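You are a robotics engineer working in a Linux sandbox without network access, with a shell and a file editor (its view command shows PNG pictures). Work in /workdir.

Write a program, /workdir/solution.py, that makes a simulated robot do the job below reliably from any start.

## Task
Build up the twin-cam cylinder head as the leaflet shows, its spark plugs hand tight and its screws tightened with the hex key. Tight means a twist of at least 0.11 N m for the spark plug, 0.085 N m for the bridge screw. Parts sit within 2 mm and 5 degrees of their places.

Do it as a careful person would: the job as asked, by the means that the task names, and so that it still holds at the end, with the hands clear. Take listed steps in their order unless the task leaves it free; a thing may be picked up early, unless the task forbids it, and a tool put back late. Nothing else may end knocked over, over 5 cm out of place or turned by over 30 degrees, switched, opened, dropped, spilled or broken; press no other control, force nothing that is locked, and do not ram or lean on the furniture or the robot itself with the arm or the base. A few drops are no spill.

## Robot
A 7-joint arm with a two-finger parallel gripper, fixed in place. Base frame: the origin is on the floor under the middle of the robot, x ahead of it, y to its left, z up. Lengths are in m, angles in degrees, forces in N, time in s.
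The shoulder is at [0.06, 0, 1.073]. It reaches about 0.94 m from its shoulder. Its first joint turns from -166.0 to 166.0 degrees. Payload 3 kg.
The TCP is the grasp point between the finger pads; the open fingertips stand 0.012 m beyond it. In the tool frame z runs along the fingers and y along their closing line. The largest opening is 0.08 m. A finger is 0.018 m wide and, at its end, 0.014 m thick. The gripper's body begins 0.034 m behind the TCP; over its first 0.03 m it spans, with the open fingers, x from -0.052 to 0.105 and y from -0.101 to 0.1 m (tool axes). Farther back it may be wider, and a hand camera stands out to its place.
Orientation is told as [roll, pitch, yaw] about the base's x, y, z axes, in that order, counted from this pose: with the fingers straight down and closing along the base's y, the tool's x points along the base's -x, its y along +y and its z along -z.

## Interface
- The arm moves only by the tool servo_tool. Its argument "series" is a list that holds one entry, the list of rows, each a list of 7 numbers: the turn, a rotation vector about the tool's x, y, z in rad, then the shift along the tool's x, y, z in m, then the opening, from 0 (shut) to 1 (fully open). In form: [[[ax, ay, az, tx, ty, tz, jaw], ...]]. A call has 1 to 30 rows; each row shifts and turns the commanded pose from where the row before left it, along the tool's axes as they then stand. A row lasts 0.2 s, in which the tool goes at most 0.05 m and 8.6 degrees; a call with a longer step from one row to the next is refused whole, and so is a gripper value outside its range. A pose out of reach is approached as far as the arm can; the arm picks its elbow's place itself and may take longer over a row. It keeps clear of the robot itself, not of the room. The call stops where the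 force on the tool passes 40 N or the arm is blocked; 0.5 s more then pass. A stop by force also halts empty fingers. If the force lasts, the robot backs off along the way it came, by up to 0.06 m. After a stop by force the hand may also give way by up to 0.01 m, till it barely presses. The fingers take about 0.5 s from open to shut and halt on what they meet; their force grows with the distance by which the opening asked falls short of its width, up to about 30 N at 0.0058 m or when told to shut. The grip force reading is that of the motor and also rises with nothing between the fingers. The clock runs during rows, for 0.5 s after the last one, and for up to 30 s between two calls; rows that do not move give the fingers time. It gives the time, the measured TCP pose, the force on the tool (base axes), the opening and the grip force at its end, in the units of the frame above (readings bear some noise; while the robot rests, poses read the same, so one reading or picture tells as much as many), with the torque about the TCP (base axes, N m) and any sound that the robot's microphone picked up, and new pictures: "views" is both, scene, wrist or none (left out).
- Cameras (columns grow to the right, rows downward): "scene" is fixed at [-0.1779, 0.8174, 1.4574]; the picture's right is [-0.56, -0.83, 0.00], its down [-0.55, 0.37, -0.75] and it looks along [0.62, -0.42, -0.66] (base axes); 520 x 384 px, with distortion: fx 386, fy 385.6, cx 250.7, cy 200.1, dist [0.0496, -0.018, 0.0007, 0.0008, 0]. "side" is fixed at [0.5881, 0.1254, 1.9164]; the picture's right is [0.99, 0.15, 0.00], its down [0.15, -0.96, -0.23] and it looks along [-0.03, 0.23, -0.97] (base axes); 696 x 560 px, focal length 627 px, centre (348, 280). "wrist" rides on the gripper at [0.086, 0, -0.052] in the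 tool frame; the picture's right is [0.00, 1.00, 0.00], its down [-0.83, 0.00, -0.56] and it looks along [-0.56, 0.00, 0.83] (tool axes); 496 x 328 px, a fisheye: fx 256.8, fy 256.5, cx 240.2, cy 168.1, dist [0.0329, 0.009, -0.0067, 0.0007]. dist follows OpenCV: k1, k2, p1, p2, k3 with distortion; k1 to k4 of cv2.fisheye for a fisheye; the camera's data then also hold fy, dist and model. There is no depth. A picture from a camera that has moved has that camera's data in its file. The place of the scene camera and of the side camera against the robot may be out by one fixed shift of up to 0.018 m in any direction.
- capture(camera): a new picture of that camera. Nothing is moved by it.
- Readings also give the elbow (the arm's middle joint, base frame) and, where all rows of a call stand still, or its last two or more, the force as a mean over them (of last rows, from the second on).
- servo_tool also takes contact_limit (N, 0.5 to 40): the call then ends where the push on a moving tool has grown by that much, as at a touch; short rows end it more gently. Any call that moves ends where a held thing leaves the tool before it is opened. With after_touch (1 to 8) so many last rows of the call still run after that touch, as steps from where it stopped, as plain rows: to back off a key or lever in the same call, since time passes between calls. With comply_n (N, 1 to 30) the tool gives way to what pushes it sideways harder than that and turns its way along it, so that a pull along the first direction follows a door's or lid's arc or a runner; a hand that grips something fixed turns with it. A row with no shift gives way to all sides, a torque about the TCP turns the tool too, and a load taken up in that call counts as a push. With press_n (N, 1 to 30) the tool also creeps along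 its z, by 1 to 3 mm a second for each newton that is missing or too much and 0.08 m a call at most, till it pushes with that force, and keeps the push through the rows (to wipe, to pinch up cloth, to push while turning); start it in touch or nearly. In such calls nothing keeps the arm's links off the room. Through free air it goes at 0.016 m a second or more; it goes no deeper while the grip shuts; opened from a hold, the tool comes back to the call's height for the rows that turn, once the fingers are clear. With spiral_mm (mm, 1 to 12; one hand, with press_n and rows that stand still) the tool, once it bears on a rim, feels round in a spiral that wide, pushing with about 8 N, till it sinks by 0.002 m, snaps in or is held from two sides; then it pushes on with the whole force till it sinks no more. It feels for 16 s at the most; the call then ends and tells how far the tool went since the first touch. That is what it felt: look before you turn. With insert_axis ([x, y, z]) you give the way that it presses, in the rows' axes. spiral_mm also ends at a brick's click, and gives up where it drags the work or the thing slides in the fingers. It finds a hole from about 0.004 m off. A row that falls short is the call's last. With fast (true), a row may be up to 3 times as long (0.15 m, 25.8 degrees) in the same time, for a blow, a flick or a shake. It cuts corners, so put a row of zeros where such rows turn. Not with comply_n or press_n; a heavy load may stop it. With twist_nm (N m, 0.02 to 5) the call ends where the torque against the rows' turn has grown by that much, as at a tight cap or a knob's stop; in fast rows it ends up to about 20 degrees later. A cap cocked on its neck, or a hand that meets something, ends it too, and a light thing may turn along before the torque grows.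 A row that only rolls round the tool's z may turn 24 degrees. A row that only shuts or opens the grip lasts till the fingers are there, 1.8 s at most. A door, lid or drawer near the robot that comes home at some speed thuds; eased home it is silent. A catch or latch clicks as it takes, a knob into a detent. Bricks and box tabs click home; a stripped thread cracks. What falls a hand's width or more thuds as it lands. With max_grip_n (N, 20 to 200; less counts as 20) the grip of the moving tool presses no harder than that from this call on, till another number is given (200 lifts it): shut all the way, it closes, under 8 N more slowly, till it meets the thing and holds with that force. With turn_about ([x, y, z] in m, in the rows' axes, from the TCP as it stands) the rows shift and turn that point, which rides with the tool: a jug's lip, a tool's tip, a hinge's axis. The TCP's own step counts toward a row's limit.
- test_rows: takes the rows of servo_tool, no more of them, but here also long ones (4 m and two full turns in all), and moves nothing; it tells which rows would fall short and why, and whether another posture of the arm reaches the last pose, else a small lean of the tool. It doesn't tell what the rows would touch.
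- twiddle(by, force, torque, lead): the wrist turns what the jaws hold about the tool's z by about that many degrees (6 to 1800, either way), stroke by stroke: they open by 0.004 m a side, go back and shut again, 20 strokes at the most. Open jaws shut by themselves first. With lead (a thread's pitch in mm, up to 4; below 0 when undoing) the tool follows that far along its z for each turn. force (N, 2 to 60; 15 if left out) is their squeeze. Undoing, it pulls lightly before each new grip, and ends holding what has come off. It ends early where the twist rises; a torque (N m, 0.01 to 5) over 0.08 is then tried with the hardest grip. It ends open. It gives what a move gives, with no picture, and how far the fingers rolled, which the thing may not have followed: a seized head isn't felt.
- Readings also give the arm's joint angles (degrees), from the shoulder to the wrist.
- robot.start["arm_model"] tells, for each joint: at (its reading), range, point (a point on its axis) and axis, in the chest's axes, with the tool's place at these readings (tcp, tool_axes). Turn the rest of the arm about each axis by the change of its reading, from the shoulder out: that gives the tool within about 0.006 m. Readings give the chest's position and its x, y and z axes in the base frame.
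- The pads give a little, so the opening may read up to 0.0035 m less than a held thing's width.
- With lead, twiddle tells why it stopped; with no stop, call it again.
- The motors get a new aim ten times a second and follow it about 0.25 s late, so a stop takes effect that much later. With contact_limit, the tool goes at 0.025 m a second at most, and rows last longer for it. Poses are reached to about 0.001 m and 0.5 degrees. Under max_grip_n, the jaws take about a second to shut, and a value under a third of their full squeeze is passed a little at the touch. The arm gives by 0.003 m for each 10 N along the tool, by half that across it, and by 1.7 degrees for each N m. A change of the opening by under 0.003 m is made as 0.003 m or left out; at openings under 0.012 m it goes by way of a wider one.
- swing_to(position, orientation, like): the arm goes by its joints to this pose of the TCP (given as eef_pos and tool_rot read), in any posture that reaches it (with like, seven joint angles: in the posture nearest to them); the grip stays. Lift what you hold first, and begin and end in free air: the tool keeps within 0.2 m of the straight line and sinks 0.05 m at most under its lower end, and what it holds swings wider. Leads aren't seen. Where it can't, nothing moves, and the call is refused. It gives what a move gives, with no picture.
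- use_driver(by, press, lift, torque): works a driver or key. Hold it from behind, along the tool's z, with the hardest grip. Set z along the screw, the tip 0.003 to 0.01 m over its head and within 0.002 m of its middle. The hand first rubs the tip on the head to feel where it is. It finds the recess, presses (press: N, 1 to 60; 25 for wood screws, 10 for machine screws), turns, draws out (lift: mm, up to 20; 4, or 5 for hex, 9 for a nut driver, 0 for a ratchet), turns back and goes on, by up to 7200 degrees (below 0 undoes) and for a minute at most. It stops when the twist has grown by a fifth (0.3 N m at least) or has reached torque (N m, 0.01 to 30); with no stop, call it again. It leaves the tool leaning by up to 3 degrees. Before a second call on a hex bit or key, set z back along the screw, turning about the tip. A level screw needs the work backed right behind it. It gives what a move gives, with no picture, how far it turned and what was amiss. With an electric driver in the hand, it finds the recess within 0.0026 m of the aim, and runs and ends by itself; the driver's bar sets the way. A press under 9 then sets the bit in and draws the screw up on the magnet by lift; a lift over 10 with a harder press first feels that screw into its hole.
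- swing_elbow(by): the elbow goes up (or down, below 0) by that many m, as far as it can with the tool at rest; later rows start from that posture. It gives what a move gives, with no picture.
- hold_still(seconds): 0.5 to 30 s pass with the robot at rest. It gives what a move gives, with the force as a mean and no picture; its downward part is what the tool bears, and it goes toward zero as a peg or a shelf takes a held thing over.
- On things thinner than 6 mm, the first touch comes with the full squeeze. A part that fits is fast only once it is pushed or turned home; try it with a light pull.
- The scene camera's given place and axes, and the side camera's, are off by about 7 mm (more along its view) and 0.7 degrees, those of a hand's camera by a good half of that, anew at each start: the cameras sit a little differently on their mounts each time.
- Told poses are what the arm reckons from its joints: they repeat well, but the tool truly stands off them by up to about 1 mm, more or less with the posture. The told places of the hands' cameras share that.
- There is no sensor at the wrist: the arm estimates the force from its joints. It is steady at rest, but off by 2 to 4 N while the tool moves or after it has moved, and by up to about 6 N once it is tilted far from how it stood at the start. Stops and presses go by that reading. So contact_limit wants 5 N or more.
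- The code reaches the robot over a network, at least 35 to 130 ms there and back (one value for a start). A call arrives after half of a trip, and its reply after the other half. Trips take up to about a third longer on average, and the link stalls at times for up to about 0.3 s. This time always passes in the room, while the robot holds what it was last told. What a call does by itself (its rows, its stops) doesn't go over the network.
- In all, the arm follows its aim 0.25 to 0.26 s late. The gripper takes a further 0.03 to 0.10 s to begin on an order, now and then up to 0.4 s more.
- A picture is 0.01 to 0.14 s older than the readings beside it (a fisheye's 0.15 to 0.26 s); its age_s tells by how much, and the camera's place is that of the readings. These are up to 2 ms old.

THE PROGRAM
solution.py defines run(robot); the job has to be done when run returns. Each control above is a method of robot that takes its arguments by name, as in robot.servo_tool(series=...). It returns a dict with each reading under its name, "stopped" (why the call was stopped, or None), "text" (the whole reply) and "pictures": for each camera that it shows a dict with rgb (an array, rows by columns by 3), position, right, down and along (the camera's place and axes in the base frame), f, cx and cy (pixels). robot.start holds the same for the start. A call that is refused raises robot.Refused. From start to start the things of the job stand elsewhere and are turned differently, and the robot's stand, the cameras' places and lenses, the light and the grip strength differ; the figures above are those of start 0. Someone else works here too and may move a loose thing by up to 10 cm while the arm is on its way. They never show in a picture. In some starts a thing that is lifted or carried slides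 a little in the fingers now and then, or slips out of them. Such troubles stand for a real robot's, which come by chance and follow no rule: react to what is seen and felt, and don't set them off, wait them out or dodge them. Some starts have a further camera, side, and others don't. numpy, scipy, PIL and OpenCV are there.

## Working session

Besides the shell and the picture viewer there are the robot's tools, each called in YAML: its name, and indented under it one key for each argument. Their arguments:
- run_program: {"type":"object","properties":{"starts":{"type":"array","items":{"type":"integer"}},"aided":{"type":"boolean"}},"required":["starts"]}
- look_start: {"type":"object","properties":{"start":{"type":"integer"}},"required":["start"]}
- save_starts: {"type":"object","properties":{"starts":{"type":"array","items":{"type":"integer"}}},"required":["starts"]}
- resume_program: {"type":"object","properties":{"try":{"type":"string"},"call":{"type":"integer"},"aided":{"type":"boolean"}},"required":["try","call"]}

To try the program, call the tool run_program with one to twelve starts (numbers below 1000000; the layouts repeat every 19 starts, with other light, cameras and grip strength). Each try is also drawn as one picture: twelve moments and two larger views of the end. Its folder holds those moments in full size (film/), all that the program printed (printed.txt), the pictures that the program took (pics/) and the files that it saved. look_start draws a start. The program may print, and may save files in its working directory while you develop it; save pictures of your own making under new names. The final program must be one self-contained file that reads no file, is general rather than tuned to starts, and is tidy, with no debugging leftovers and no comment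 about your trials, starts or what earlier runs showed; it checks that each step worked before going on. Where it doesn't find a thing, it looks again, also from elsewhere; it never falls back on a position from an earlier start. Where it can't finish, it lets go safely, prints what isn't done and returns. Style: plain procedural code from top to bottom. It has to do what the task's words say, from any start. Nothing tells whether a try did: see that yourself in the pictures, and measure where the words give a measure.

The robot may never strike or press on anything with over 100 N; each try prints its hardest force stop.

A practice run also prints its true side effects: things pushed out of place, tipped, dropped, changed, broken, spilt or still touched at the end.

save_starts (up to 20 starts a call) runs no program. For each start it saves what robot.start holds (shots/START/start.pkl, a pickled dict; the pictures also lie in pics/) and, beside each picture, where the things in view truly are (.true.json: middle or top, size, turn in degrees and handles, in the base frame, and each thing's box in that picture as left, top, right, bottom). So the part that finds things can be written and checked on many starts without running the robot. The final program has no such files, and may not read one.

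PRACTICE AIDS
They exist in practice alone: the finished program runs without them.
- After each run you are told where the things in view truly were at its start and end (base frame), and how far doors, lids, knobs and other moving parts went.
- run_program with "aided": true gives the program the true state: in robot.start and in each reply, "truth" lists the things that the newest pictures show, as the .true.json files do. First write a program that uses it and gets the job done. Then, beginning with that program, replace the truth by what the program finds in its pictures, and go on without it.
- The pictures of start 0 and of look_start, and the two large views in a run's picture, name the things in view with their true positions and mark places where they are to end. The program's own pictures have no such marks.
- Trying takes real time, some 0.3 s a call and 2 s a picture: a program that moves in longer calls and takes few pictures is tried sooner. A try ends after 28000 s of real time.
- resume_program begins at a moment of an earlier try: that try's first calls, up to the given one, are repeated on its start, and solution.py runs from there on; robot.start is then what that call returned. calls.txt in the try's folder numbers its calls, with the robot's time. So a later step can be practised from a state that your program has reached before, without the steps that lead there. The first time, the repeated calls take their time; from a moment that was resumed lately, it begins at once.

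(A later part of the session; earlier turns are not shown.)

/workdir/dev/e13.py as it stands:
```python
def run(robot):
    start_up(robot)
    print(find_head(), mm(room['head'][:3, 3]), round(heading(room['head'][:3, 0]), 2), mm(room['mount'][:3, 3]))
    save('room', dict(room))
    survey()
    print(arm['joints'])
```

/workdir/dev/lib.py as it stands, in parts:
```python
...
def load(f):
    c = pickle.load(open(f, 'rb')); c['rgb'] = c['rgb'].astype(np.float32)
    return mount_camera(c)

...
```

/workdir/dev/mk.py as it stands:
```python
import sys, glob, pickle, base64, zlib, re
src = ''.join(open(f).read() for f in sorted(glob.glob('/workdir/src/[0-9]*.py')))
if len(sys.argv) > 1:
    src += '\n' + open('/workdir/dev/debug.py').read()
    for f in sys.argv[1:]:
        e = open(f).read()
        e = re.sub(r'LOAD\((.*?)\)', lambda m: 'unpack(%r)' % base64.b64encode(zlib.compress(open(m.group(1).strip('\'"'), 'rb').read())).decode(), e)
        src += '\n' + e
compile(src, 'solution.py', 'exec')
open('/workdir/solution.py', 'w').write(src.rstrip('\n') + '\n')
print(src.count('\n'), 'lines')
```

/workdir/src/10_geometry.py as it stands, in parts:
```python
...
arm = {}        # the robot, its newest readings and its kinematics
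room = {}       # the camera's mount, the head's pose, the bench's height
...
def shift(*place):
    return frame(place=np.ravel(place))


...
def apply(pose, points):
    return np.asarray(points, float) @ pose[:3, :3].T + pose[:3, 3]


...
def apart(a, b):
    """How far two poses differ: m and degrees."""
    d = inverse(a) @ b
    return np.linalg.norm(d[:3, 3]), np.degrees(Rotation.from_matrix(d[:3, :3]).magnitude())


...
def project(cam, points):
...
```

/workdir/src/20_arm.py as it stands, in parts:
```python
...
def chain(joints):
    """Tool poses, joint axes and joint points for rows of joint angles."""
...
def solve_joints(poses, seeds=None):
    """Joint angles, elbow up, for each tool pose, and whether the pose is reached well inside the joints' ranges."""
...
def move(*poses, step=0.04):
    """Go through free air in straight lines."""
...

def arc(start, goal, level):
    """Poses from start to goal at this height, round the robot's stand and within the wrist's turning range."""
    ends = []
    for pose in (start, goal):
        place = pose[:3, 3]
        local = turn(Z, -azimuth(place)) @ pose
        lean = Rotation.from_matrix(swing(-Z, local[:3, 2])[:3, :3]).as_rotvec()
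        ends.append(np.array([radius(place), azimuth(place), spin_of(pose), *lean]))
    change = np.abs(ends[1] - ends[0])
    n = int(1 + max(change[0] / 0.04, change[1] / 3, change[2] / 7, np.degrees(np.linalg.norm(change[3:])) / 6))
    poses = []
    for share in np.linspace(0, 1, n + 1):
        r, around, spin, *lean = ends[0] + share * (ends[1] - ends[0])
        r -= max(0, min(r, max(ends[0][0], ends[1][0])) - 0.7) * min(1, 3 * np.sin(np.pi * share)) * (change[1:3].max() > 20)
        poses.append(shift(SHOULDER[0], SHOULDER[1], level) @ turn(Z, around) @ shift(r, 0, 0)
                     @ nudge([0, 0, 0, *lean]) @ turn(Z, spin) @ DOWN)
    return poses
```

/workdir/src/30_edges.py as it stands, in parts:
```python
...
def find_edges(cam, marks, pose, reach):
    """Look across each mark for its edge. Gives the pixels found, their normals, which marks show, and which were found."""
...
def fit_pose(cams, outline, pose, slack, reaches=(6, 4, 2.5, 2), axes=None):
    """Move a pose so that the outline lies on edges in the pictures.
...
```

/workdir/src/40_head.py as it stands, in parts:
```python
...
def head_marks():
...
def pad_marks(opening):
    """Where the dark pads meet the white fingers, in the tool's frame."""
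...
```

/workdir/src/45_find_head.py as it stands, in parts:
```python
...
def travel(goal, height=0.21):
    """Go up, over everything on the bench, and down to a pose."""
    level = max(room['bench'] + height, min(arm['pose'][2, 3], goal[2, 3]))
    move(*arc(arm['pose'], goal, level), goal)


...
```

run_program:
  starts: [19,20,21,22,23,24,25,26,27,28]

```text
start 19: the program crashed; ended at 67 s after 31 calls; force stops 0; side effects: none; picture: runs/018_start19/film.png
truly, at the start (base frame, m): large tappet middle [0.404, 0.539, 0.752], turned -155.0 degrees; large tappet middle [0.351, 0.584, 0.752], turned -72.0 degrees; large tappet middle [0.488, 0.376, 0.752], turned 19.0 degrees; large tappet middle [0.26, 0.65, 0.752], turned 178.0 degrees; small tappet middle [0.36, 0.445, 0.752], turned -87.0 degrees; small tappet middle [0.471, 0.293, 0.752], turned -98.0 degrees; small tappet middle [0.419, 0.474, 0.752], turned 132.0 degrees; small tappet middle [0.214, 0.744, 0.752], turned -170.0 degrees; inlet camshaft middle [0.407, 0.655, 0.776], turned -39.0 degrees; exhaust camshaft middle [0.462, 0.714, 0.776], turned -39.0 degrees; bearing bridge middle [0.791, 0.272, 0.749], turned 74.0 degrees; bearing bridge middle [0.925, 0.089, 0.749], turned -130.0 degrees; spark plug middle [0.543, 0.181, 0.75], turned 136.0 degrees; spark plug middle [0.739, 0.202, 0.75], turned -145.0 degrees; bridge screw middle [0.803, 0.447, 0.744], turned 114.0 degrees; bridge screw middle [0.672, 0.107, 0.744], turned 27.0 degrees
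truly, at the end (base frame, m): large tappet middle [0.404, 0.539, 0.752], turned -155.0 degrees; large tappet middle [0.351, 0.584, 0.752], turned -72.0 degrees; large tappet middle [0.488, 0.376, 0.752], turned 19.0 degrees; large tappet middle [0.26, 0.65, 0.752], turned 178.0 degrees; small tappet middle [0.36, 0.445, 0.752], turned -87.0 degrees; small tappet middle [0.471, 0.293, 0.752], turned -98.0 degrees; small tappet middle [0.419, 0.474, 0.752], turned 132.0 degrees; small tappet middle [0.214, 0.744, 0.752], turned -170.0 degrees; inlet camshaft middle [0.407, 0.655, 0.776], turned -39.0 degrees; exhaust camshaft middle [0.462, 0.714, 0.776], turned -39.0 degrees; bearing bridge middle [0.791, 0.272, 0.749], turned 74.0 degrees; bearing bridge middle [0.925, 0.089, 0.749], turned -130.0 degrees; spark plug middle [0.543, 0.181, 0.75], turned 136.0 degrees; spark plug middle [0.739, 0.202, 0.75], turned -145.0 degrees; bridge screw middle [0.803, 0.447, 0.744], turned 114.0 degrees; bridge screw middle [0.672, 0.107, 0.744], turned 27.0 degrees
True [642.  431.6 821.3] -44.99 [ 86.7   1.1 -58. ]
Traceback (most recent call last):
  File "solution.py", line 711, in run
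    survey()
    ~~~~~~^^
  File "solution.py", line 664, in survey
    travel(overhead(spot, 0.27), 0.17)
    ~~~~~~^^^^^^^^^^^^^^^^^^^^^^^^^^^^
  File "solution.py", line 621, in travel
    move(*arc(arm['pose'], goal, level), goal)
    ~~~~^^^^^^^^^^^^^^^^^^^^^^^^^^^^^^^^^^^^^^
  File "solution.py", line 250, in move
    raise Trouble('the arm did not get there: %s' % reply['stopped'])
<run_path>.Trouble: the arm did not get there: None

start 20: the program ran to its end; ended at 90 s after 44 calls; force stops 0; side effects: none; picture: runs/018_start20/film.png
truly, at the start (base frame, m): large tappet middle [0.366, 0.365, 0.752], turned 148.0 degrees; large tappet middle [0.199, 0.619, 0.752], turned -76.0 degrees; large tappet middle [0.184, 0.526, 0.752], turned 27.0 degrees; large tappet middle [0.358, 0.572, 0.752], turned -173.0 degrees; small tappet middle [0.273, 0.396, 0.752], turned 69.0 degrees; small tappet middle [0.434, 0.261, 0.752], turned -97.0 degrees; small tappet middle [0.414, 0.506, 0.752], turned -99.0 degrees; small tappet middle [0.253, 0.474, 0.752], turned 162.0 degrees; inlet camshaft middle [0.429, 0.639, 0.776], turned -40.0 degrees; exhaust camshaft middle [0.485, 0.696, 0.776], turned -40.0 degrees; bearing bridge middle [0.731, 0.227, 0.749], turned 134.0 degrees; bearing bridge middle [0.819, 0.243, 0.749], turned -52.0 degrees; spark plug middle [0.819, 0.377, 0.75], turned -96.0 degrees; spark plug middle [0.503, 0.229, 0.75], turned 114.0 degrees; bridge screw middle [0.449, 0.349, 0.744], turned -117.0 degrees; bridge screw middle [0.573, 0.118, 0.744], turned 125.0 degrees
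truly, at the end (base frame, m): large tappet middle [0.366, 0.365, 0.752], turned 148.0 degrees; large tappet middle [0.199, 0.619, 0.752], turned -76.0 degrees; large tappet middle [0.184, 0.526, 0.752], turned 27.0 degrees; large tappet middle [0.358, 0.572, 0.752], turned -173.0 degrees; small tappet middle [0.273, 0.396, 0.752], turned 69.0 degrees; small tappet middle [0.434, 0.261, 0.752], turned -97.0 degrees; small tappet middle [0.414, 0.506, 0.752], turned -99.0 degrees; small tappet middle [0.253, 0.474, 0.752], turned 162.0 degrees; inlet camshaft middle [0.429, 0.639, 0.776], turned -40.0 degrees; exhaust camshaft middle [0.485, 0.696, 0.776], turned -40.0 degrees; bearing bridge middle [0.731, 0.227, 0.749], turned 134.0 degrees; bearing bridge middle [0.819, 0.243, 0.749], turned -52.0 degrees; spark plug middle [0.819, 0.377, 0.75], turned -96.0 degrees; spark plug middle [0.503, 0.229, 0.75], turned 114.0 degrees; bridge screw middle [0.449, 0.349, 0.744], turned -117.0 degrees; bridge screw middle [0.573, 0.118, 0.744], turned 125.0 degrees
True [609.2 396.7 822.5] -45.11 [ 82.   -1.4 -43.1]
[  44.6   50.    32.8   84.4  -51.6   23.  -148.5]

start 21: the program ran to its end; ended at 88 s after 45 calls; force stops 0; side effects: none; picture: runs/018_start21/film.png
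truly, at the start (base frame, m): large tappet middle [0.574, 0.169, 0.752], turned -38.0 degrees; large tappet middle [0.496, 0.015, 0.752], turned 67.0 degrees; large tappet middle [0.548, 0.299, 0.752], turned 24.0 degrees; large tappet middle [0.485, 0.118, 0.752], turned 28.0 degrees; small tappet middle [0.718, 0.321, 0.752], turned -123.0 degrees; small tappet middle [0.463, -0.134, 0.752], turned -45.0 degrees; small tappet middle [0.55, 0.041, 0.752], turned 28.0 degrees; small tappet middle [0.524, -0.124, 0.752], turned 35.0 degrees; inlet camshaft middle [0.677, 0.13, 0.776], turned -102.0 degrees; exhaust camshaft middle [0.754, 0.108, 0.776], turned -102.0 degrees; bearing bridge middle [0.471, -0.232, 0.749], turned 63.0 degrees; bearing bridge middle [0.647, -0.387, 0.749], turned -73.0 degrees; spark plug middle [0.654, -0.633, 0.75], turned -103.0 degrees; spark plug middle [0.706, -0.296, 0.75], turned -107.0 degrees; bridge screw middle [0.601, -0.452, 0.744], turned 108.0 degrees; bridge screw middle [0.442, -0.559, 0.744], turned 105.0 degrees
truly, at the end (base frame, m): large tappet middle [0.574, 0.169, 0.752], turned -38.0 degrees; large tappet middle [0.496, 0.015, 0.752], turned 67.0 degrees; large tappet middle [0.548, 0.299, 0.752], turned 24.0 degrees; large tappet middle [0.485, 0.118, 0.752], turned 28.0 degrees; small tappet middle [0.718, 0.321, 0.752], turned -123.0 degrees; small tappet middle [0.463, -0.134, 0.752], turned -45.0 degrees; small tappet middle [0.55, 0.041, 0.752], turned 28.0 degrees; small tappet middle [0.524, -0.124, 0.752], turned 35.0 degrees; inlet camshaft middle [0.677, 0.13, 0.776], turned -102.0 degrees; exhaust camshaft middle [0.754, 0.108, 0.776], turned -102.0 degrees; bearing bridge middle [0.471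, -0.232, 0.749], turned 63.0 degrees; bearing bridge middle [0.647, -0.387, 0.749], turned -73.0 degrees; spark plug middle [0.654, -0.633, 0.75], turned -103.0 degrees; spark plug middle [0.706, -0.296, 0.75], turned -107.0 degrees; bridge screw middle [0.442, -0.559, 0.744], turned 105.0 degrees; bridge screw middle [0.762, -0.208, 0.744], turned 27.0 degrees
True [ 660.7 -150.1  821.9] -89.96 [ 86.4   2.4 -49.1]
[  22.3   35.     3.6  104.8  -10.2    6.4 -171.9]

start 22: the program crashed; ended at 69 s after 31 calls; force stops 0; side effects: none; picture: runs/018_start22/film.png
truly, at the start (base frame, m): large tappet middle [0.527, 0.426, 0.752], turned -138.0 degrees; large tappet middle [0.495, 0.291, 0.752], turned 83.0 degrees; large tappet middle [0.531, 0.23, 0.752], turned 154.0 degrees; large tappet middle [0.539, 0.355, 0.752], turned -178.0 degrees; small tappet middle [0.469, 0.192, 0.752], turned 174.0 degrees; small tappet middle [0.689, 0.407, 0.752], turned -86.0 degrees; small tappet middle [0.42, 0.192, 0.752], turned -82.0 degrees; small tappet middle [0.54, 0.495, 0.752], turned 117.0 degrees; inlet camshaft middle [0.49, 0.039, 0.759], turned 88.0 degrees; exhaust camshaft middle [0.761, 0.251, 0.776], turned -103.0 degrees; bearing bridge middle [0.676, -0.292, 0.749], turned -105.0 degrees; bearing bridge middle [0.726, -0.226, 0.749], turned 78.0 degrees; spark plug middle [0.545, -0.041, 0.75], turned -19.0 degrees; spark plug middle [0.599, -0.193, 0.75], turned 7.0 degrees; bridge screw middle [0.429, -0.112, 0.744], turned -172.0 degrees; bridge screw middle [0.667, -0.143, 0.744], turned 104.0 degrees
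truly, at the end (base frame, m): large tappet middle [0.527, 0.426, 0.752], turned -138.0 degrees; large tappet middle [0.495, 0.291, 0.752], turned 83.0 degrees; large tappet middle [0.531, 0.23, 0.752], turned 154.0 degrees; large tappet middle [0.539, 0.355, 0.752], turned -178.0 degrees; small tappet middle [0.469, 0.192, 0.752], turned 174.0 degrees; small tappet middle [0.689, 0.407, 0.752], turned -86.0 degrees; small tappet middle [0.42, 0.192, 0.752], turned -82.0 degrees; small tappet middle [0.54, 0.495, 0.752], turned 117.0 degrees; inlet camshaft middle [0.49, 0.039, 0.759], turned 88.0 degrees; exhaust camshaft middle [0.761, 0.251, 0.776], turned -103.0 degrees; bearing bridge middle [0.676, -0.292, 0.749], turned -105.0 degrees; bearing bridge middle [0.726, -0.226, 0.749], turned 78.0 degrees; spark plug middle [0.545, -0.041, 0.75], turned -19.0 degrees; spark plug middle [0.599, -0.193, 0.75], turned 7.0 degrees; bridge screw middle [0.429, -0.112, 0.744], turned -172.0 degrees; bridge screw middle [0.667, -0.143, 0.744], turned 104.0 degrees
True [660.8   0.2 822.5] -90.04 [ 78.8   1.7 -48.1]
Traceback (most recent call last):
  File "solution.py", line 711, in run
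    survey()
    ~~~~~~^^
  File "solution.py", line 664, in survey
    travel(overhead(spot, 0.27), 0.17)
    ~~~~~~^^^^^^^^^^^^^^^^^^^^^^^^^^^^
  File "solution.py", line 621, in travel
    move(*arc(arm['pose'], goal, level), goal)
    ~~~~^^^^^^^^^^^^^^^^^^^^^^^^^^^^^^^^^^^^^^
  File "solution.py", line 250, in move
    raise Trouble('the arm did not get there: %s' % reply['stopped'])
<run_path>.Trouble: the arm did not get there: None

start 23: the program ran to its end; ended at 86 s after 43 calls; force stops 0; side effects: none; picture: runs/018_start23/film.png
truly, at the start (base frame, m): large tappet middle [0.247, 0.514, 0.752], turned 118.0 degrees; large tappet middle [0.357, 0.166, 0.752], turned 91.0 degrees; large tappet middle [0.298, 0.244, 0.752], turned 130.0 degrees; large tappet middle [0.447, 0.033, 0.752], turned -43.0 degrees; small tappet middle [0.257, 0.335, 0.752], turned -64.0 degrees; small tappet middle [0.445, 0.281, 0.752], turned 146.0 degrees; small tappet middle [0.343, 0.373, 0.752], turned 21.0 degrees; small tappet middle [0.348, 0.268, 0.752], turned -93.0 degrees; inlet camshaft middle [0.509, 0.291, 0.759], turned -136.0 degrees; exhaust camshaft middle [0.473, 0.486, 0.776], turned -44.0 degrees; bearing bridge middle [0.58, -0.093, 0.749], turned -125.0 degrees; bearing bridge middle [0.804, 0.04, 0.749], turned -57.0 degrees; spark plug middle [0.905, -0.17, 0.75], turned 9.0 degrees; spark plug middle [0.538, 0.081, 0.75], turned -54.0 degrees; bridge screw middle [0.736, 0.266, 0.744], turned 17.0 degrees; bridge screw middle [0.76, 0.074, 0.744], turned -25.0 degrees
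truly, at the end (base frame, m): large tappet middle [0.247, 0.514, 0.752], turned 118.0 degrees; large tappet middle [0.357, 0.166, 0.752], turned 91.0 degrees; large tappet middle [0.298, 0.244, 0.752], turned 130.0 degrees; large tappet middle [0.447, 0.033, 0.752], turned -43.0 degrees; small tappet middle [0.257, 0.335, 0.752], turned -64.0 degrees; small tappet middle [0.445, 0.281, 0.752], turned 146.0 degrees; small tappet middle [0.343, 0.373, 0.752], turned 21.0 degrees; small tappet middle [0.348, 0.268, 0.752], turned -93.0 degrees; inlet camshaft middle [0.509, 0.291, 0.759], turned -136.0 degrees; exhaust camshaft middle [0.473, 0.486, 0.776], turned -44.0 degrees; bearing bridge middle [0.58, -0.093, 0.749], turned -125.0 degrees; bearing bridge middle [0.804, 0.04, 0.749], turned -57.0 degrees; spark plug middle [0.905, -0.17, 0.75], turned 9.0 degrees; spark plug middle [0.538, 0.081, 0.75], turned -54.0 degrees; bridge screw middle [0.736, 0.266, 0.744], turned 17.0 degrees; bridge screw middle [0.76, 0.074, 0.744], turned -25.0 degrees
True [608.6 183.5 821.9] -44.96 [ 86.7  -2.3 -58.4]
[  35.9   25.5   22.8  122.   -70.5    2.7 -122.8]

start 24: the program crashed; ended at 73 s after 33 calls; force stops 0; side effects: none; picture: runs/018_start24/film.png
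truly, at the start (base frame, m): large tappet middle [0.164, 0.689, 0.752], turned 18.0 degrees; large tappet middle [0.081, 0.703, 0.752], turned -157.0 degrees; large tappet middle [0.141, 0.765, 0.752], turned 60.0 degrees; large tappet middle [0.161, 0.573, 0.752], turned -133.0 degrees; small tappet middle [0.322, 0.38, 0.752], turned 39.0 degrees; small tappet middle [0.273, 0.588, 0.752], turned -98.0 degrees; small tappet middle [0.038, 0.665, 0.752], turned 115.0 degrees; small tappet middle [0.242, 0.524, 0.752], turned -25.0 degrees; inlet camshaft middle [0.279, 0.753, 0.776], turned -56.0 degrees; exhaust camshaft middle [0.348, 0.793, 0.776], turned -56.0 degrees; bearing bridge middle [0.626, 0.398, 0.749], turned -30.0 degrees; bearing bridge middle [0.665, 0.252, 0.749], turned -120.0 degrees; spark plug middle [0.733, 0.438, 0.75], turned 53.0 degrees; spark plug middle [0.416, 0.361, 0.75], turned 76.0 degrees; bridge screw middle [0.346, 0.622, 0.744], turned -177.0 degrees; bridge screw middle [0.292, 0.491, 0.744], turned -155.0 degrees
truly, at the end (base frame, m): large tappet middle [0.164, 0.689, 0.752], turned 18.0 degrees; large tappet middle [0.081, 0.703, 0.752], turned -157.0 degrees; large tappet middle [0.141, 0.765, 0.752], turned 60.0 degrees; large tappet middle [0.161, 0.573, 0.752], turned -133.0 degrees; small tappet middle [0.322, 0.38, 0.752], turned 39.0 degrees; small tappet middle [0.273, 0.588, 0.752], turned -98.0 degrees; small tappet middle [0.038, 0.665, 0.752], turned 115.0 degrees; small tappet middle [0.242, 0.524, 0.752], turned -25.0 degrees; inlet camshaft middle [0.279, 0.753, 0.776], turned -56.0 degrees; exhaust camshaft middle [0.348, 0.793, 0.776], turned -56.0 degrees; bearing bridge middle [0.626, 0.398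, 0.749], turned -30.0 degrees; bearing bridge middle [0.665, 0.252, 0.749], turned -120.0 degrees; spark plug middle [0.733, 0.438, 0.75], turned 53.0 degrees; spark plug middle [0.416, 0.361, 0.75], turned 76.0 degrees; bridge screw middle [0.346, 0.622, 0.744], turned -177.0 degrees; bridge screw middle [0.292, 0.491, 0.744], turned -155.0 degrees
True [466.  537.6 821.6] -44.85 [ 84.4   0.1 -49.2]
Traceback (most recent call last):
  File "solution.py", line 711, in run
    survey()
    ~~~~~~^^
  File "solution.py", line 664, in survey
    travel(overhead(spot, 0.27), 0.17)
    ~~~~~~^^^^^^^^^^^^^^^^^^^^^^^^^^^^
  File "solution.py", line 621, in travel
    move(*arc(arm['pose'], goal, level), goal)
    ~~~~^^^^^^^^^^^^^^^^^^^^^^^^^^^^^^^^^^^^^^
  File "solution.py", line 250, in move
    raise Trouble('the arm did not get there: %s' % reply['stopped'])
<run_path>.Trouble: the arm did not get there: None

start 25: the program ran to its end; ended at 107 s after 47 calls; force stops 0; side effects: none; picture: runs/018_start25/film.png
truly, at the start (base frame, m): large tappet middle [-0.002, 0.774, 0.752], turned 58.0 degrees; large tappet middle [0.0, 0.614, 0.752], turned -48.0 degrees; large tappet middle [0.116, 0.53, 0.752], turned -4.0 degrees; large tappet middle [0.289, 0.369, 0.752], turned 97.0 degrees; small tappet middle [0.17, 0.468, 0.752], turned 35.0 degrees; small tappet middle [0.009, 0.519, 0.752], turned -141.0 degrees; small tappet middle [0.064, 0.727, 0.752], turned 97.0 degrees; small tappet middle [0.096, 0.469, 0.752], turned -155.0 degrees; inlet camshaft middle [0.527, 0.561, 0.759], turned 138.0 degrees; exhaust camshaft middle [0.327, 0.736, 0.758], turned -48.0 degrees; bearing bridge middle [0.543, 0.304, 0.749], turned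 59.0 degrees; bearing bridge middle [0.479, 0.267, 0.749], turned -137.0 degrees; spark plug middle [0.45, 0.093, 0.75], turned -143.0 degrees; spark plug middle [0.675, 0.094, 0.75], turned -111.0 degrees; bridge screw middle [0.387, 0.354, 0.752], turned -36.0 degrees; bridge screw middle [0.648, 0.437, 0.744], turned 22.0 degrees
truly, at the end (base frame, m): large tappet middle [-0.002, 0.774, 0.752], turned 58.0 degrees; large tappet middle [0.0, 0.614, 0.752], turned -48.0 degrees; large tappet middle [0.116, 0.53, 0.752], turned -4.0 degrees; large tappet middle [0.289, 0.369, 0.752], turned 97.0 degrees; small tappet middle [0.17, 0.468, 0.752], turned 35.0 degrees; small tappet middle [0.009, 0.519, 0.752], turned -141.0 degrees; small tappet middle [0.064, 0.727, 0.752], turned 97.0 degrees; small tappet middle [0.096, 0.469, 0.752], turned -155.0 degrees; inlet camshaft middle [0.527, 0.561, 0.759], turned 138.0 degrees; exhaust camshaft middle [0.327, 0.736, 0.758], turned -48.0 degrees; bearing bridge middle [0.543, 0.304, 0.749], turned 59.0 degrees; bearing bridge middle [0.479, 0.267, 0.749], turned -137.0 degrees; spark plug middle [0.45, 0.093, 0.75], turned -143.0 degrees; spark plug middle [0.675, 0.094, 0.75], turned -111.0 degrees; bridge screw middle [0.387, 0.354, 0.752], turned -36.0 degrees; bridge screw middle [0.648, 0.437, 0.744], turned 22.0 degrees
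True [396.  466.3 821.5] -44.98 [ 92.4  -3.3 -56.5]
[  80.3   45.7    6.    87.5  -12.1   13.4 -171.7]

start 26: the program ran to its end; ended at 105 s after 46 calls; force stops 0; side effects: none; picture: runs/018_start26/film.png
truly, at the start (base frame, m): large tappet middle [0.68, 0.416, 0.752], turned 164.0 degrees; large tappet middle [0.34, 0.489, 0.752], turned -109.0 degrees; large tappet middle [0.285, 0.547, 0.752], turned 159.0 degrees; large tappet middle [0.265, 0.175, 0.752], turned -152.0 degrees; small tappet middle [0.313, 0.4, 0.752], turned -114.0 degrees; small tappet middle [0.447, 0.69, 0.752], turned 84.0 degrees; small tappet middle [0.286, 0.236, 0.752], turned 176.0 degrees; small tappet middle [0.271, 0.298, 0.752], turned -37.0 degrees; inlet camshaft middle [0.445, 0.49, 0.776], turned -101.0 degrees; exhaust camshaft middle [0.523, 0.469, 0.776], turned -101.0 degrees; bearing bridge middle [0.435, 0.04, 0.749], turned 109.0 degrees; bearing bridge middle [0.608, 0.203, 0.749], turned 170.0 degrees; spark plug middle [0.434, -0.114, 0.75], turned -127.0 degrees; spark plug middle [0.547, 0.058, 0.75], turned 134.0 degrees; bridge screw middle [0.318, 0.1, 0.744], turned -108.0 degrees; bridge screw middle [0.242, -0.248, 0.744], turned -168.0 degrees
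truly, at the end (base frame, m): large tappet middle [0.68, 0.416, 0.752], turned 164.0 degrees; large tappet middle [0.34, 0.489, 0.752], turned -109.0 degrees; large tappet middle [0.285, 0.547, 0.752], turned 159.0 degrees; large tappet middle [0.265, 0.175, 0.752], turned -152.0 degrees; small tappet middle [0.313, 0.4, 0.752], turned -114.0 degrees; small tappet middle [0.447, 0.69, 0.752], turned 84.0 degrees; small tappet middle [0.286, 0.236, 0.752], turned 176.0 degrees; small tappet middle [0.271, 0.298, 0.752], turned -37.0 degrees; inlet camshaft middle [0.445, 0.49, 0.776], turned -101.0 degrees; exhaust camshaft middle [0.523, 0.469, 0.776], turned -101.0 degrees; bearing bridge middle [0.435, 0.04, 0.749], turned 109.0 degrees; bearing bridge middle [0.608, 0.203, 0.749], turned 170.0 degrees; spark plug middle [0.434, -0.114, 0.75], turned -127.0 degrees; spark plug middle [0.547, 0.058, 0.75], turned 134.0 degrees; bridge screw middle [0.318, 0.1, 0.744], turned -108.0 degrees; bridge screw middle [0.242, -0.248, 0.744], turned -168.0 degrees
True [460.3 199.  821.1] -90.28 [ 85.1   0.5 -50.7]
[  19.1   56.4   44.5   82.6  -66.5   28.3 -142.6]

start 27: the program crashed; ended at 73 s after 33 calls; force stops 0; side effects: none; picture: runs/018_start27/film.png
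truly, at the start (base frame, m): large tappet middle [0.178, 0.667, 0.752], turned 35.0 degrees; large tappet middle [0.231, 0.63, 0.752], turned 92.0 degrees; large tappet middle [0.1, 0.568, 0.752], turned 7.0 degrees; large tappet middle [0.001, 0.736, 0.752], turned -62.0 degrees; small tappet middle [0.089, 0.642, 0.752], turned -172.0 degrees; small tappet middle [0.181, 0.765, 0.752], turned -34.0 degrees; small tappet middle [0.038, 0.612, 0.752], turned 150.0 degrees; small tappet middle [0.151, 0.61, 0.752], turned -106.0 degrees; inlet camshaft middle [0.319, 0.398, 0.759], turned 152.0 degrees; exhaust camshaft middle [0.352, 0.807, 0.776], turned -49.0 degrees; bearing bridge middle [0.592, 0.396, 0.749], turned 141.0 degrees; bearing bridge middle [0.655, 0.563, 0.749], turned 47.0 degrees; spark plug middle [0.741, 0.166, 0.75], turned -162.0 degrees; spark plug middle [0.699, 0.423, 0.75], turned -61.0 degrees; bridge screw middle [0.596, 0.551, 0.749], turned 71.0 degrees; bridge screw middle [0.479, 0.33, 0.744], turned -78.0 degrees
truly, at the end (base frame, m): large tappet middle [0.178, 0.667, 0.752], turned 35.0 degrees; large tappet middle [0.231, 0.63, 0.752], turned 92.0 degrees; large tappet middle [0.1, 0.568, 0.752], turned 7.0 degrees; large tappet middle [0.001, 0.736, 0.752], turned -62.0 degrees; small tappet middle [0.089, 0.642, 0.752], turned -172.0 degrees; small tappet middle [0.181, 0.765, 0.752], turned -34.0 degrees; small tappet middle [0.038, 0.612, 0.752], turned 150.0 degrees; small tappet middle [0.151, 0.61, 0.752], turned -106.0 degrees; inlet camshaft middle [0.319, 0.398, 0.759], turned 152.0 degrees; exhaust camshaft middle [0.352, 0.807, 0.776], turned -49.0 degrees; bearing bridge middle [0.592, 0.396, 0.749],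 turned 141.0 degrees; bearing bridge middle [0.655, 0.563, 0.749], turned 47.0 degrees; spark plug middle [0.741, 0.166, 0.75], turned -162.0 degrees; spark plug middle [0.699, 0.423, 0.75], turned -61.0 degrees; bridge screw middle [0.596, 0.551, 0.749], turned 71.0 degrees; bridge screw middle [0.479, 0.33, 0.744], turned -78.0 degrees
True [466.8 537.7 821.7] -45.05 [ 90.7  -0.3 -53.8]
Traceback (most recent call last):
  File "solution.py", line 711, in run
    survey()
    ~~~~~~^^
  File "solution.py", line 664, in survey
    travel(overhead(spot, 0.27), 0.17)
    ~~~~~~^^^^^^^^^^^^^^^^^^^^^^^^^^^^
  File "solution.py", line 621, in travel
    move(*arc(arm['pose'], goal, level), goal)
    ~~~~^^^^^^^^^^^^^^^^^^^^^^^^^^^^^^^^^^^^^^
  File "solution.py", line 250, in move
    raise Trouble('the arm did not get there: %s' % reply['stopped'])
<run_path>.Trouble: the arm did not get there: None

start 28: the program crashed; ended at 68 s after 32 calls; force stops 0; side effects: none; picture: runs/018_start28/film.png
truly, at the start (base frame, m): large tappet middle [0.91, 0.201, 0.752], turned -8.0 degrees; large tappet middle [0.492, 0.073, 0.752], turned -99.0 degrees; large tappet middle [0.577, 0.109, 0.752], turned 121.0 degrees; large tappet middle [0.493, -0.127, 0.752], turned 1.0 degrees; small tappet middle [0.585, 0.216, 0.752], turned 120.0 degrees; small tappet middle [0.577, -0.068, 0.752], turned 104.0 degrees; small tappet middle [0.552, 0.358, 0.752], turned 141.0 degrees; small tappet middle [0.782, 0.384, 0.752], turned 20.0 degrees; inlet camshaft middle [0.668, 0.062, 0.759], turned -4.0 degrees; exhaust camshaft middle [0.771, 0.217, 0.776], turned -90.0 degrees; bearing bridge middle [0.732, -0.271, 0.749], turned -80.0 degrees; bearing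 bridge middle [0.741, -0.359, 0.749], turned -108.0 degrees; spark plug middle [0.483, -0.322, 0.75], turned 28.0 degrees; spark plug middle [0.599, -0.251, 0.75], turned -115.0 degrees; bridge screw middle [0.704, -0.461, 0.744], turned -124.0 degrees; bridge screw middle [0.54, -0.539, 0.744], turned -126.0 degrees
truly, at the end (base frame, m): large tappet middle [0.91, 0.201, 0.752], turned -8.0 degrees; large tappet middle [0.492, 0.073, 0.752], turned -99.0 degrees; large tappet middle [0.577, 0.109, 0.752], turned 121.0 degrees; large tappet middle [0.493, -0.127, 0.752], turned 1.0 degrees; small tappet middle [0.585, 0.216, 0.752], turned 120.0 degrees; small tappet middle [0.577, -0.068, 0.752], turned 104.0 degrees; small tappet middle [0.552, 0.358, 0.752], turned 141.0 degrees; small tappet middle [0.782, 0.384, 0.752], turned 20.0 degrees; inlet camshaft middle [0.668, 0.062, 0.759], turned -4.0 degrees; exhaust camshaft middle [0.771, 0.217, 0.776], turned -90.0 degrees; bearing bridge middle [0.732, -0.271, 0.749], turned -80.0 degrees; bearing bridge middle [0.741, -0.359, 0.749], turned -108.0 degrees; spark plug middle [0.483, -0.322, 0.75], turned 28.0 degrees; spark plug middle [0.599, -0.251, 0.75], turned -115.0 degrees; bridge screw middle [0.704, -0.461, 0.744], turned -124.0 degrees; bridge screw middle [0.54, -0.539, 0.744], turned -126.0 degrees
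True [ 709.5 -100.2  821.6] -90.09 [ 84.5   3.5 -47.7]
Traceback (most recent call last):
  File "solution.py", line 711, in run
    survey()
    ~~~~~~^^
  File "solution.py", line 664, in survey
    travel(overhead(spot, 0.27), 0.17)
    ~~~~~~^^^^^^^^^^^^^^^^^^^^^^^^^^^^
  File "solution.py", line 621, in travel
    move(*arc(arm['pose'], goal, level), goal)
    ~~~~^^^^^^^^^^^^^^^^^^^^^^^^^^^^^^^^^^^^^^
  File "solution.py", line 250, in move
    raise Trouble('the arm did not get there: %s' % reply['stopped'])
<run_path>.Trouble: the arm did not get there: None
```

```bash
cd /workdir; python3 - <<'E'
s=open('src/20_arm.py').read()
a=s.index("def arc(")
s=s[:a]+'''def route(start, goal, level):
    """Poses that lead from above start to above goal, at this height or higher, along the arm's own easy way."""
    ends = solve_joints([shift(0, 0, max(0, level - pose[2, 3])) @ pose for pose in (start, goal)])[0]
    fine = chain(np.linspace(ends[0], ends[1], 200))[0]
    fine[:, 2, 3] = np.maximum(fine[:, 2, 3], level)
    poses = [shift(0, 0, max(0, level - start[2, 3])) @ start]
    for pose in fine:
        off, askew = apart(poses[-1], pose)
        if off > 0.034 or askew > 6.3:
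            poses.append(pose)
    return poses + [shift(0, 0, max(0, level - goal[2, 3])) @ goal]


'''
open('src/20_arm.py','w').write(s)
s=open('src/45_find_head.py').read()
s=s.replace("""    level = max(room['bench'] + height, min(arm['pose'][2, 3], goal[2, 3]))
    move(*arc(arm['pose'], goal, level), goal)""","""    move(*route(arm['pose'], goal, room['bench'] + height), goal)""")
open('src/45_find_head.py','w').write(s)
E
cd dev; cat > t6.py <<'E'
from lib import *
ims=[]
for s in map(int,sys.argv[2:]):
    d=f'../runs/{sys.argv[1]}_start{s}'
    room.update(pickle.load(open(d+'/room.pkl','rb')))
    cams=[load(f) for f in sorted(glob.glob(d+'/c0*.pkl'))[:8]]
    D=[];E=[]
    for c in cams:
        p,sh=fit_pose([c],lambda e:head_marks(),room['head'],(.005,.005,.005,.01,.01,.5),(6,3,2))
        D.append([*((p-room['head'])[:3,3]*1000),sh])
        w=dict(c,clear=np.ones_like(c['clear'])); m=pad_marks(0.08)
        px,ac,_,f=find_edges(w,m,c['tool'],2)
        e=((px-project(c,apply(c['tool'],m[:,:3])))*ac).sum(1); e[~f]=np.nan
        E.append([np.nanmedian(e[a:b]) for a,b in ((0,10),(10,20),(20,26),(26,36),(36,46),(46,52))])
    print(s,'rms',np.round(np.sqrt((np.array(D)**2).mean(0)),2),'pads',np.round(np.nanmedian(E,0),2))
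    if s==19: print(np.round(D,2))
E
python3 t6.py 018 19 20 21 22 23 24 25 26 27 28 2>&1 | grep -v Warn
```

```text
  E.append([np.nanmedian(e[a:b]) for a,b in ((0,10),(10,20),(20,26),(26,36),(36,46),(46,52))])
19 rms [0.21 0.16 0.42 0.94] pads [-0.29  0.16 -0.11  0.39  0.01  0.23]
[[-0.12  0.14 -0.9   0.98]
 [ 0.25 -0.14 -0.11  0.95]
 [ 0.3  -0.02 -0.39  0.94]
 [ 0.04 -0.12 -0.    0.91]
 [-0.05  0.19  0.3   0.93]
 [-0.1   0.06  0.08  0.95]
 [ 0.4  -0.25 -0.18  0.92]
 [-0.01  0.26 -0.57  0.98]]
20 rms [0.13 0.36 0.29 0.91] pads [ 0.09  0.06  0.24 -0.03  0.28 -0.11]
21 rms [0.15 0.12 0.27 0.95] pads [-0.08 -0.    0.1  -0.1   0.22 -0.03]
22 rms [0.14 0.21 0.34 0.95] pads [-0.08  0.14  0.04  0.14  0.07  0.19]
23 rms [0.16 0.2  0.39 0.95] pads [-0.29  0.18 -0.15  0.29  0.05  0.36]
24 rms [0.14 0.09 0.29 0.94] pads [-0.19  0.08 -0.08  0.16  0.04  0.  ]
25 rms [0.13 0.17 0.19 0.95] pads [-0.17  0.26 -0.04  0.19 -0.03  0.16]
26 rms [0.09 0.36 0.41 0.93] pads [-0.04  0.27 -0.1   0.02 -0.1   0.23]
27 rms [0.15 0.19 0.28 0.91] pads [-0.21  0.17 -0.09  0.01  0.18  0.07]
28 rms [0.14 0.18 0.41 0.94] pads [-0.06 -0.03  0.22  0.15  0.12 -0.03]
```

```bash
cd /workdir; python3 dev/mk.py dev/e13.py
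```

```text
705 lines
```

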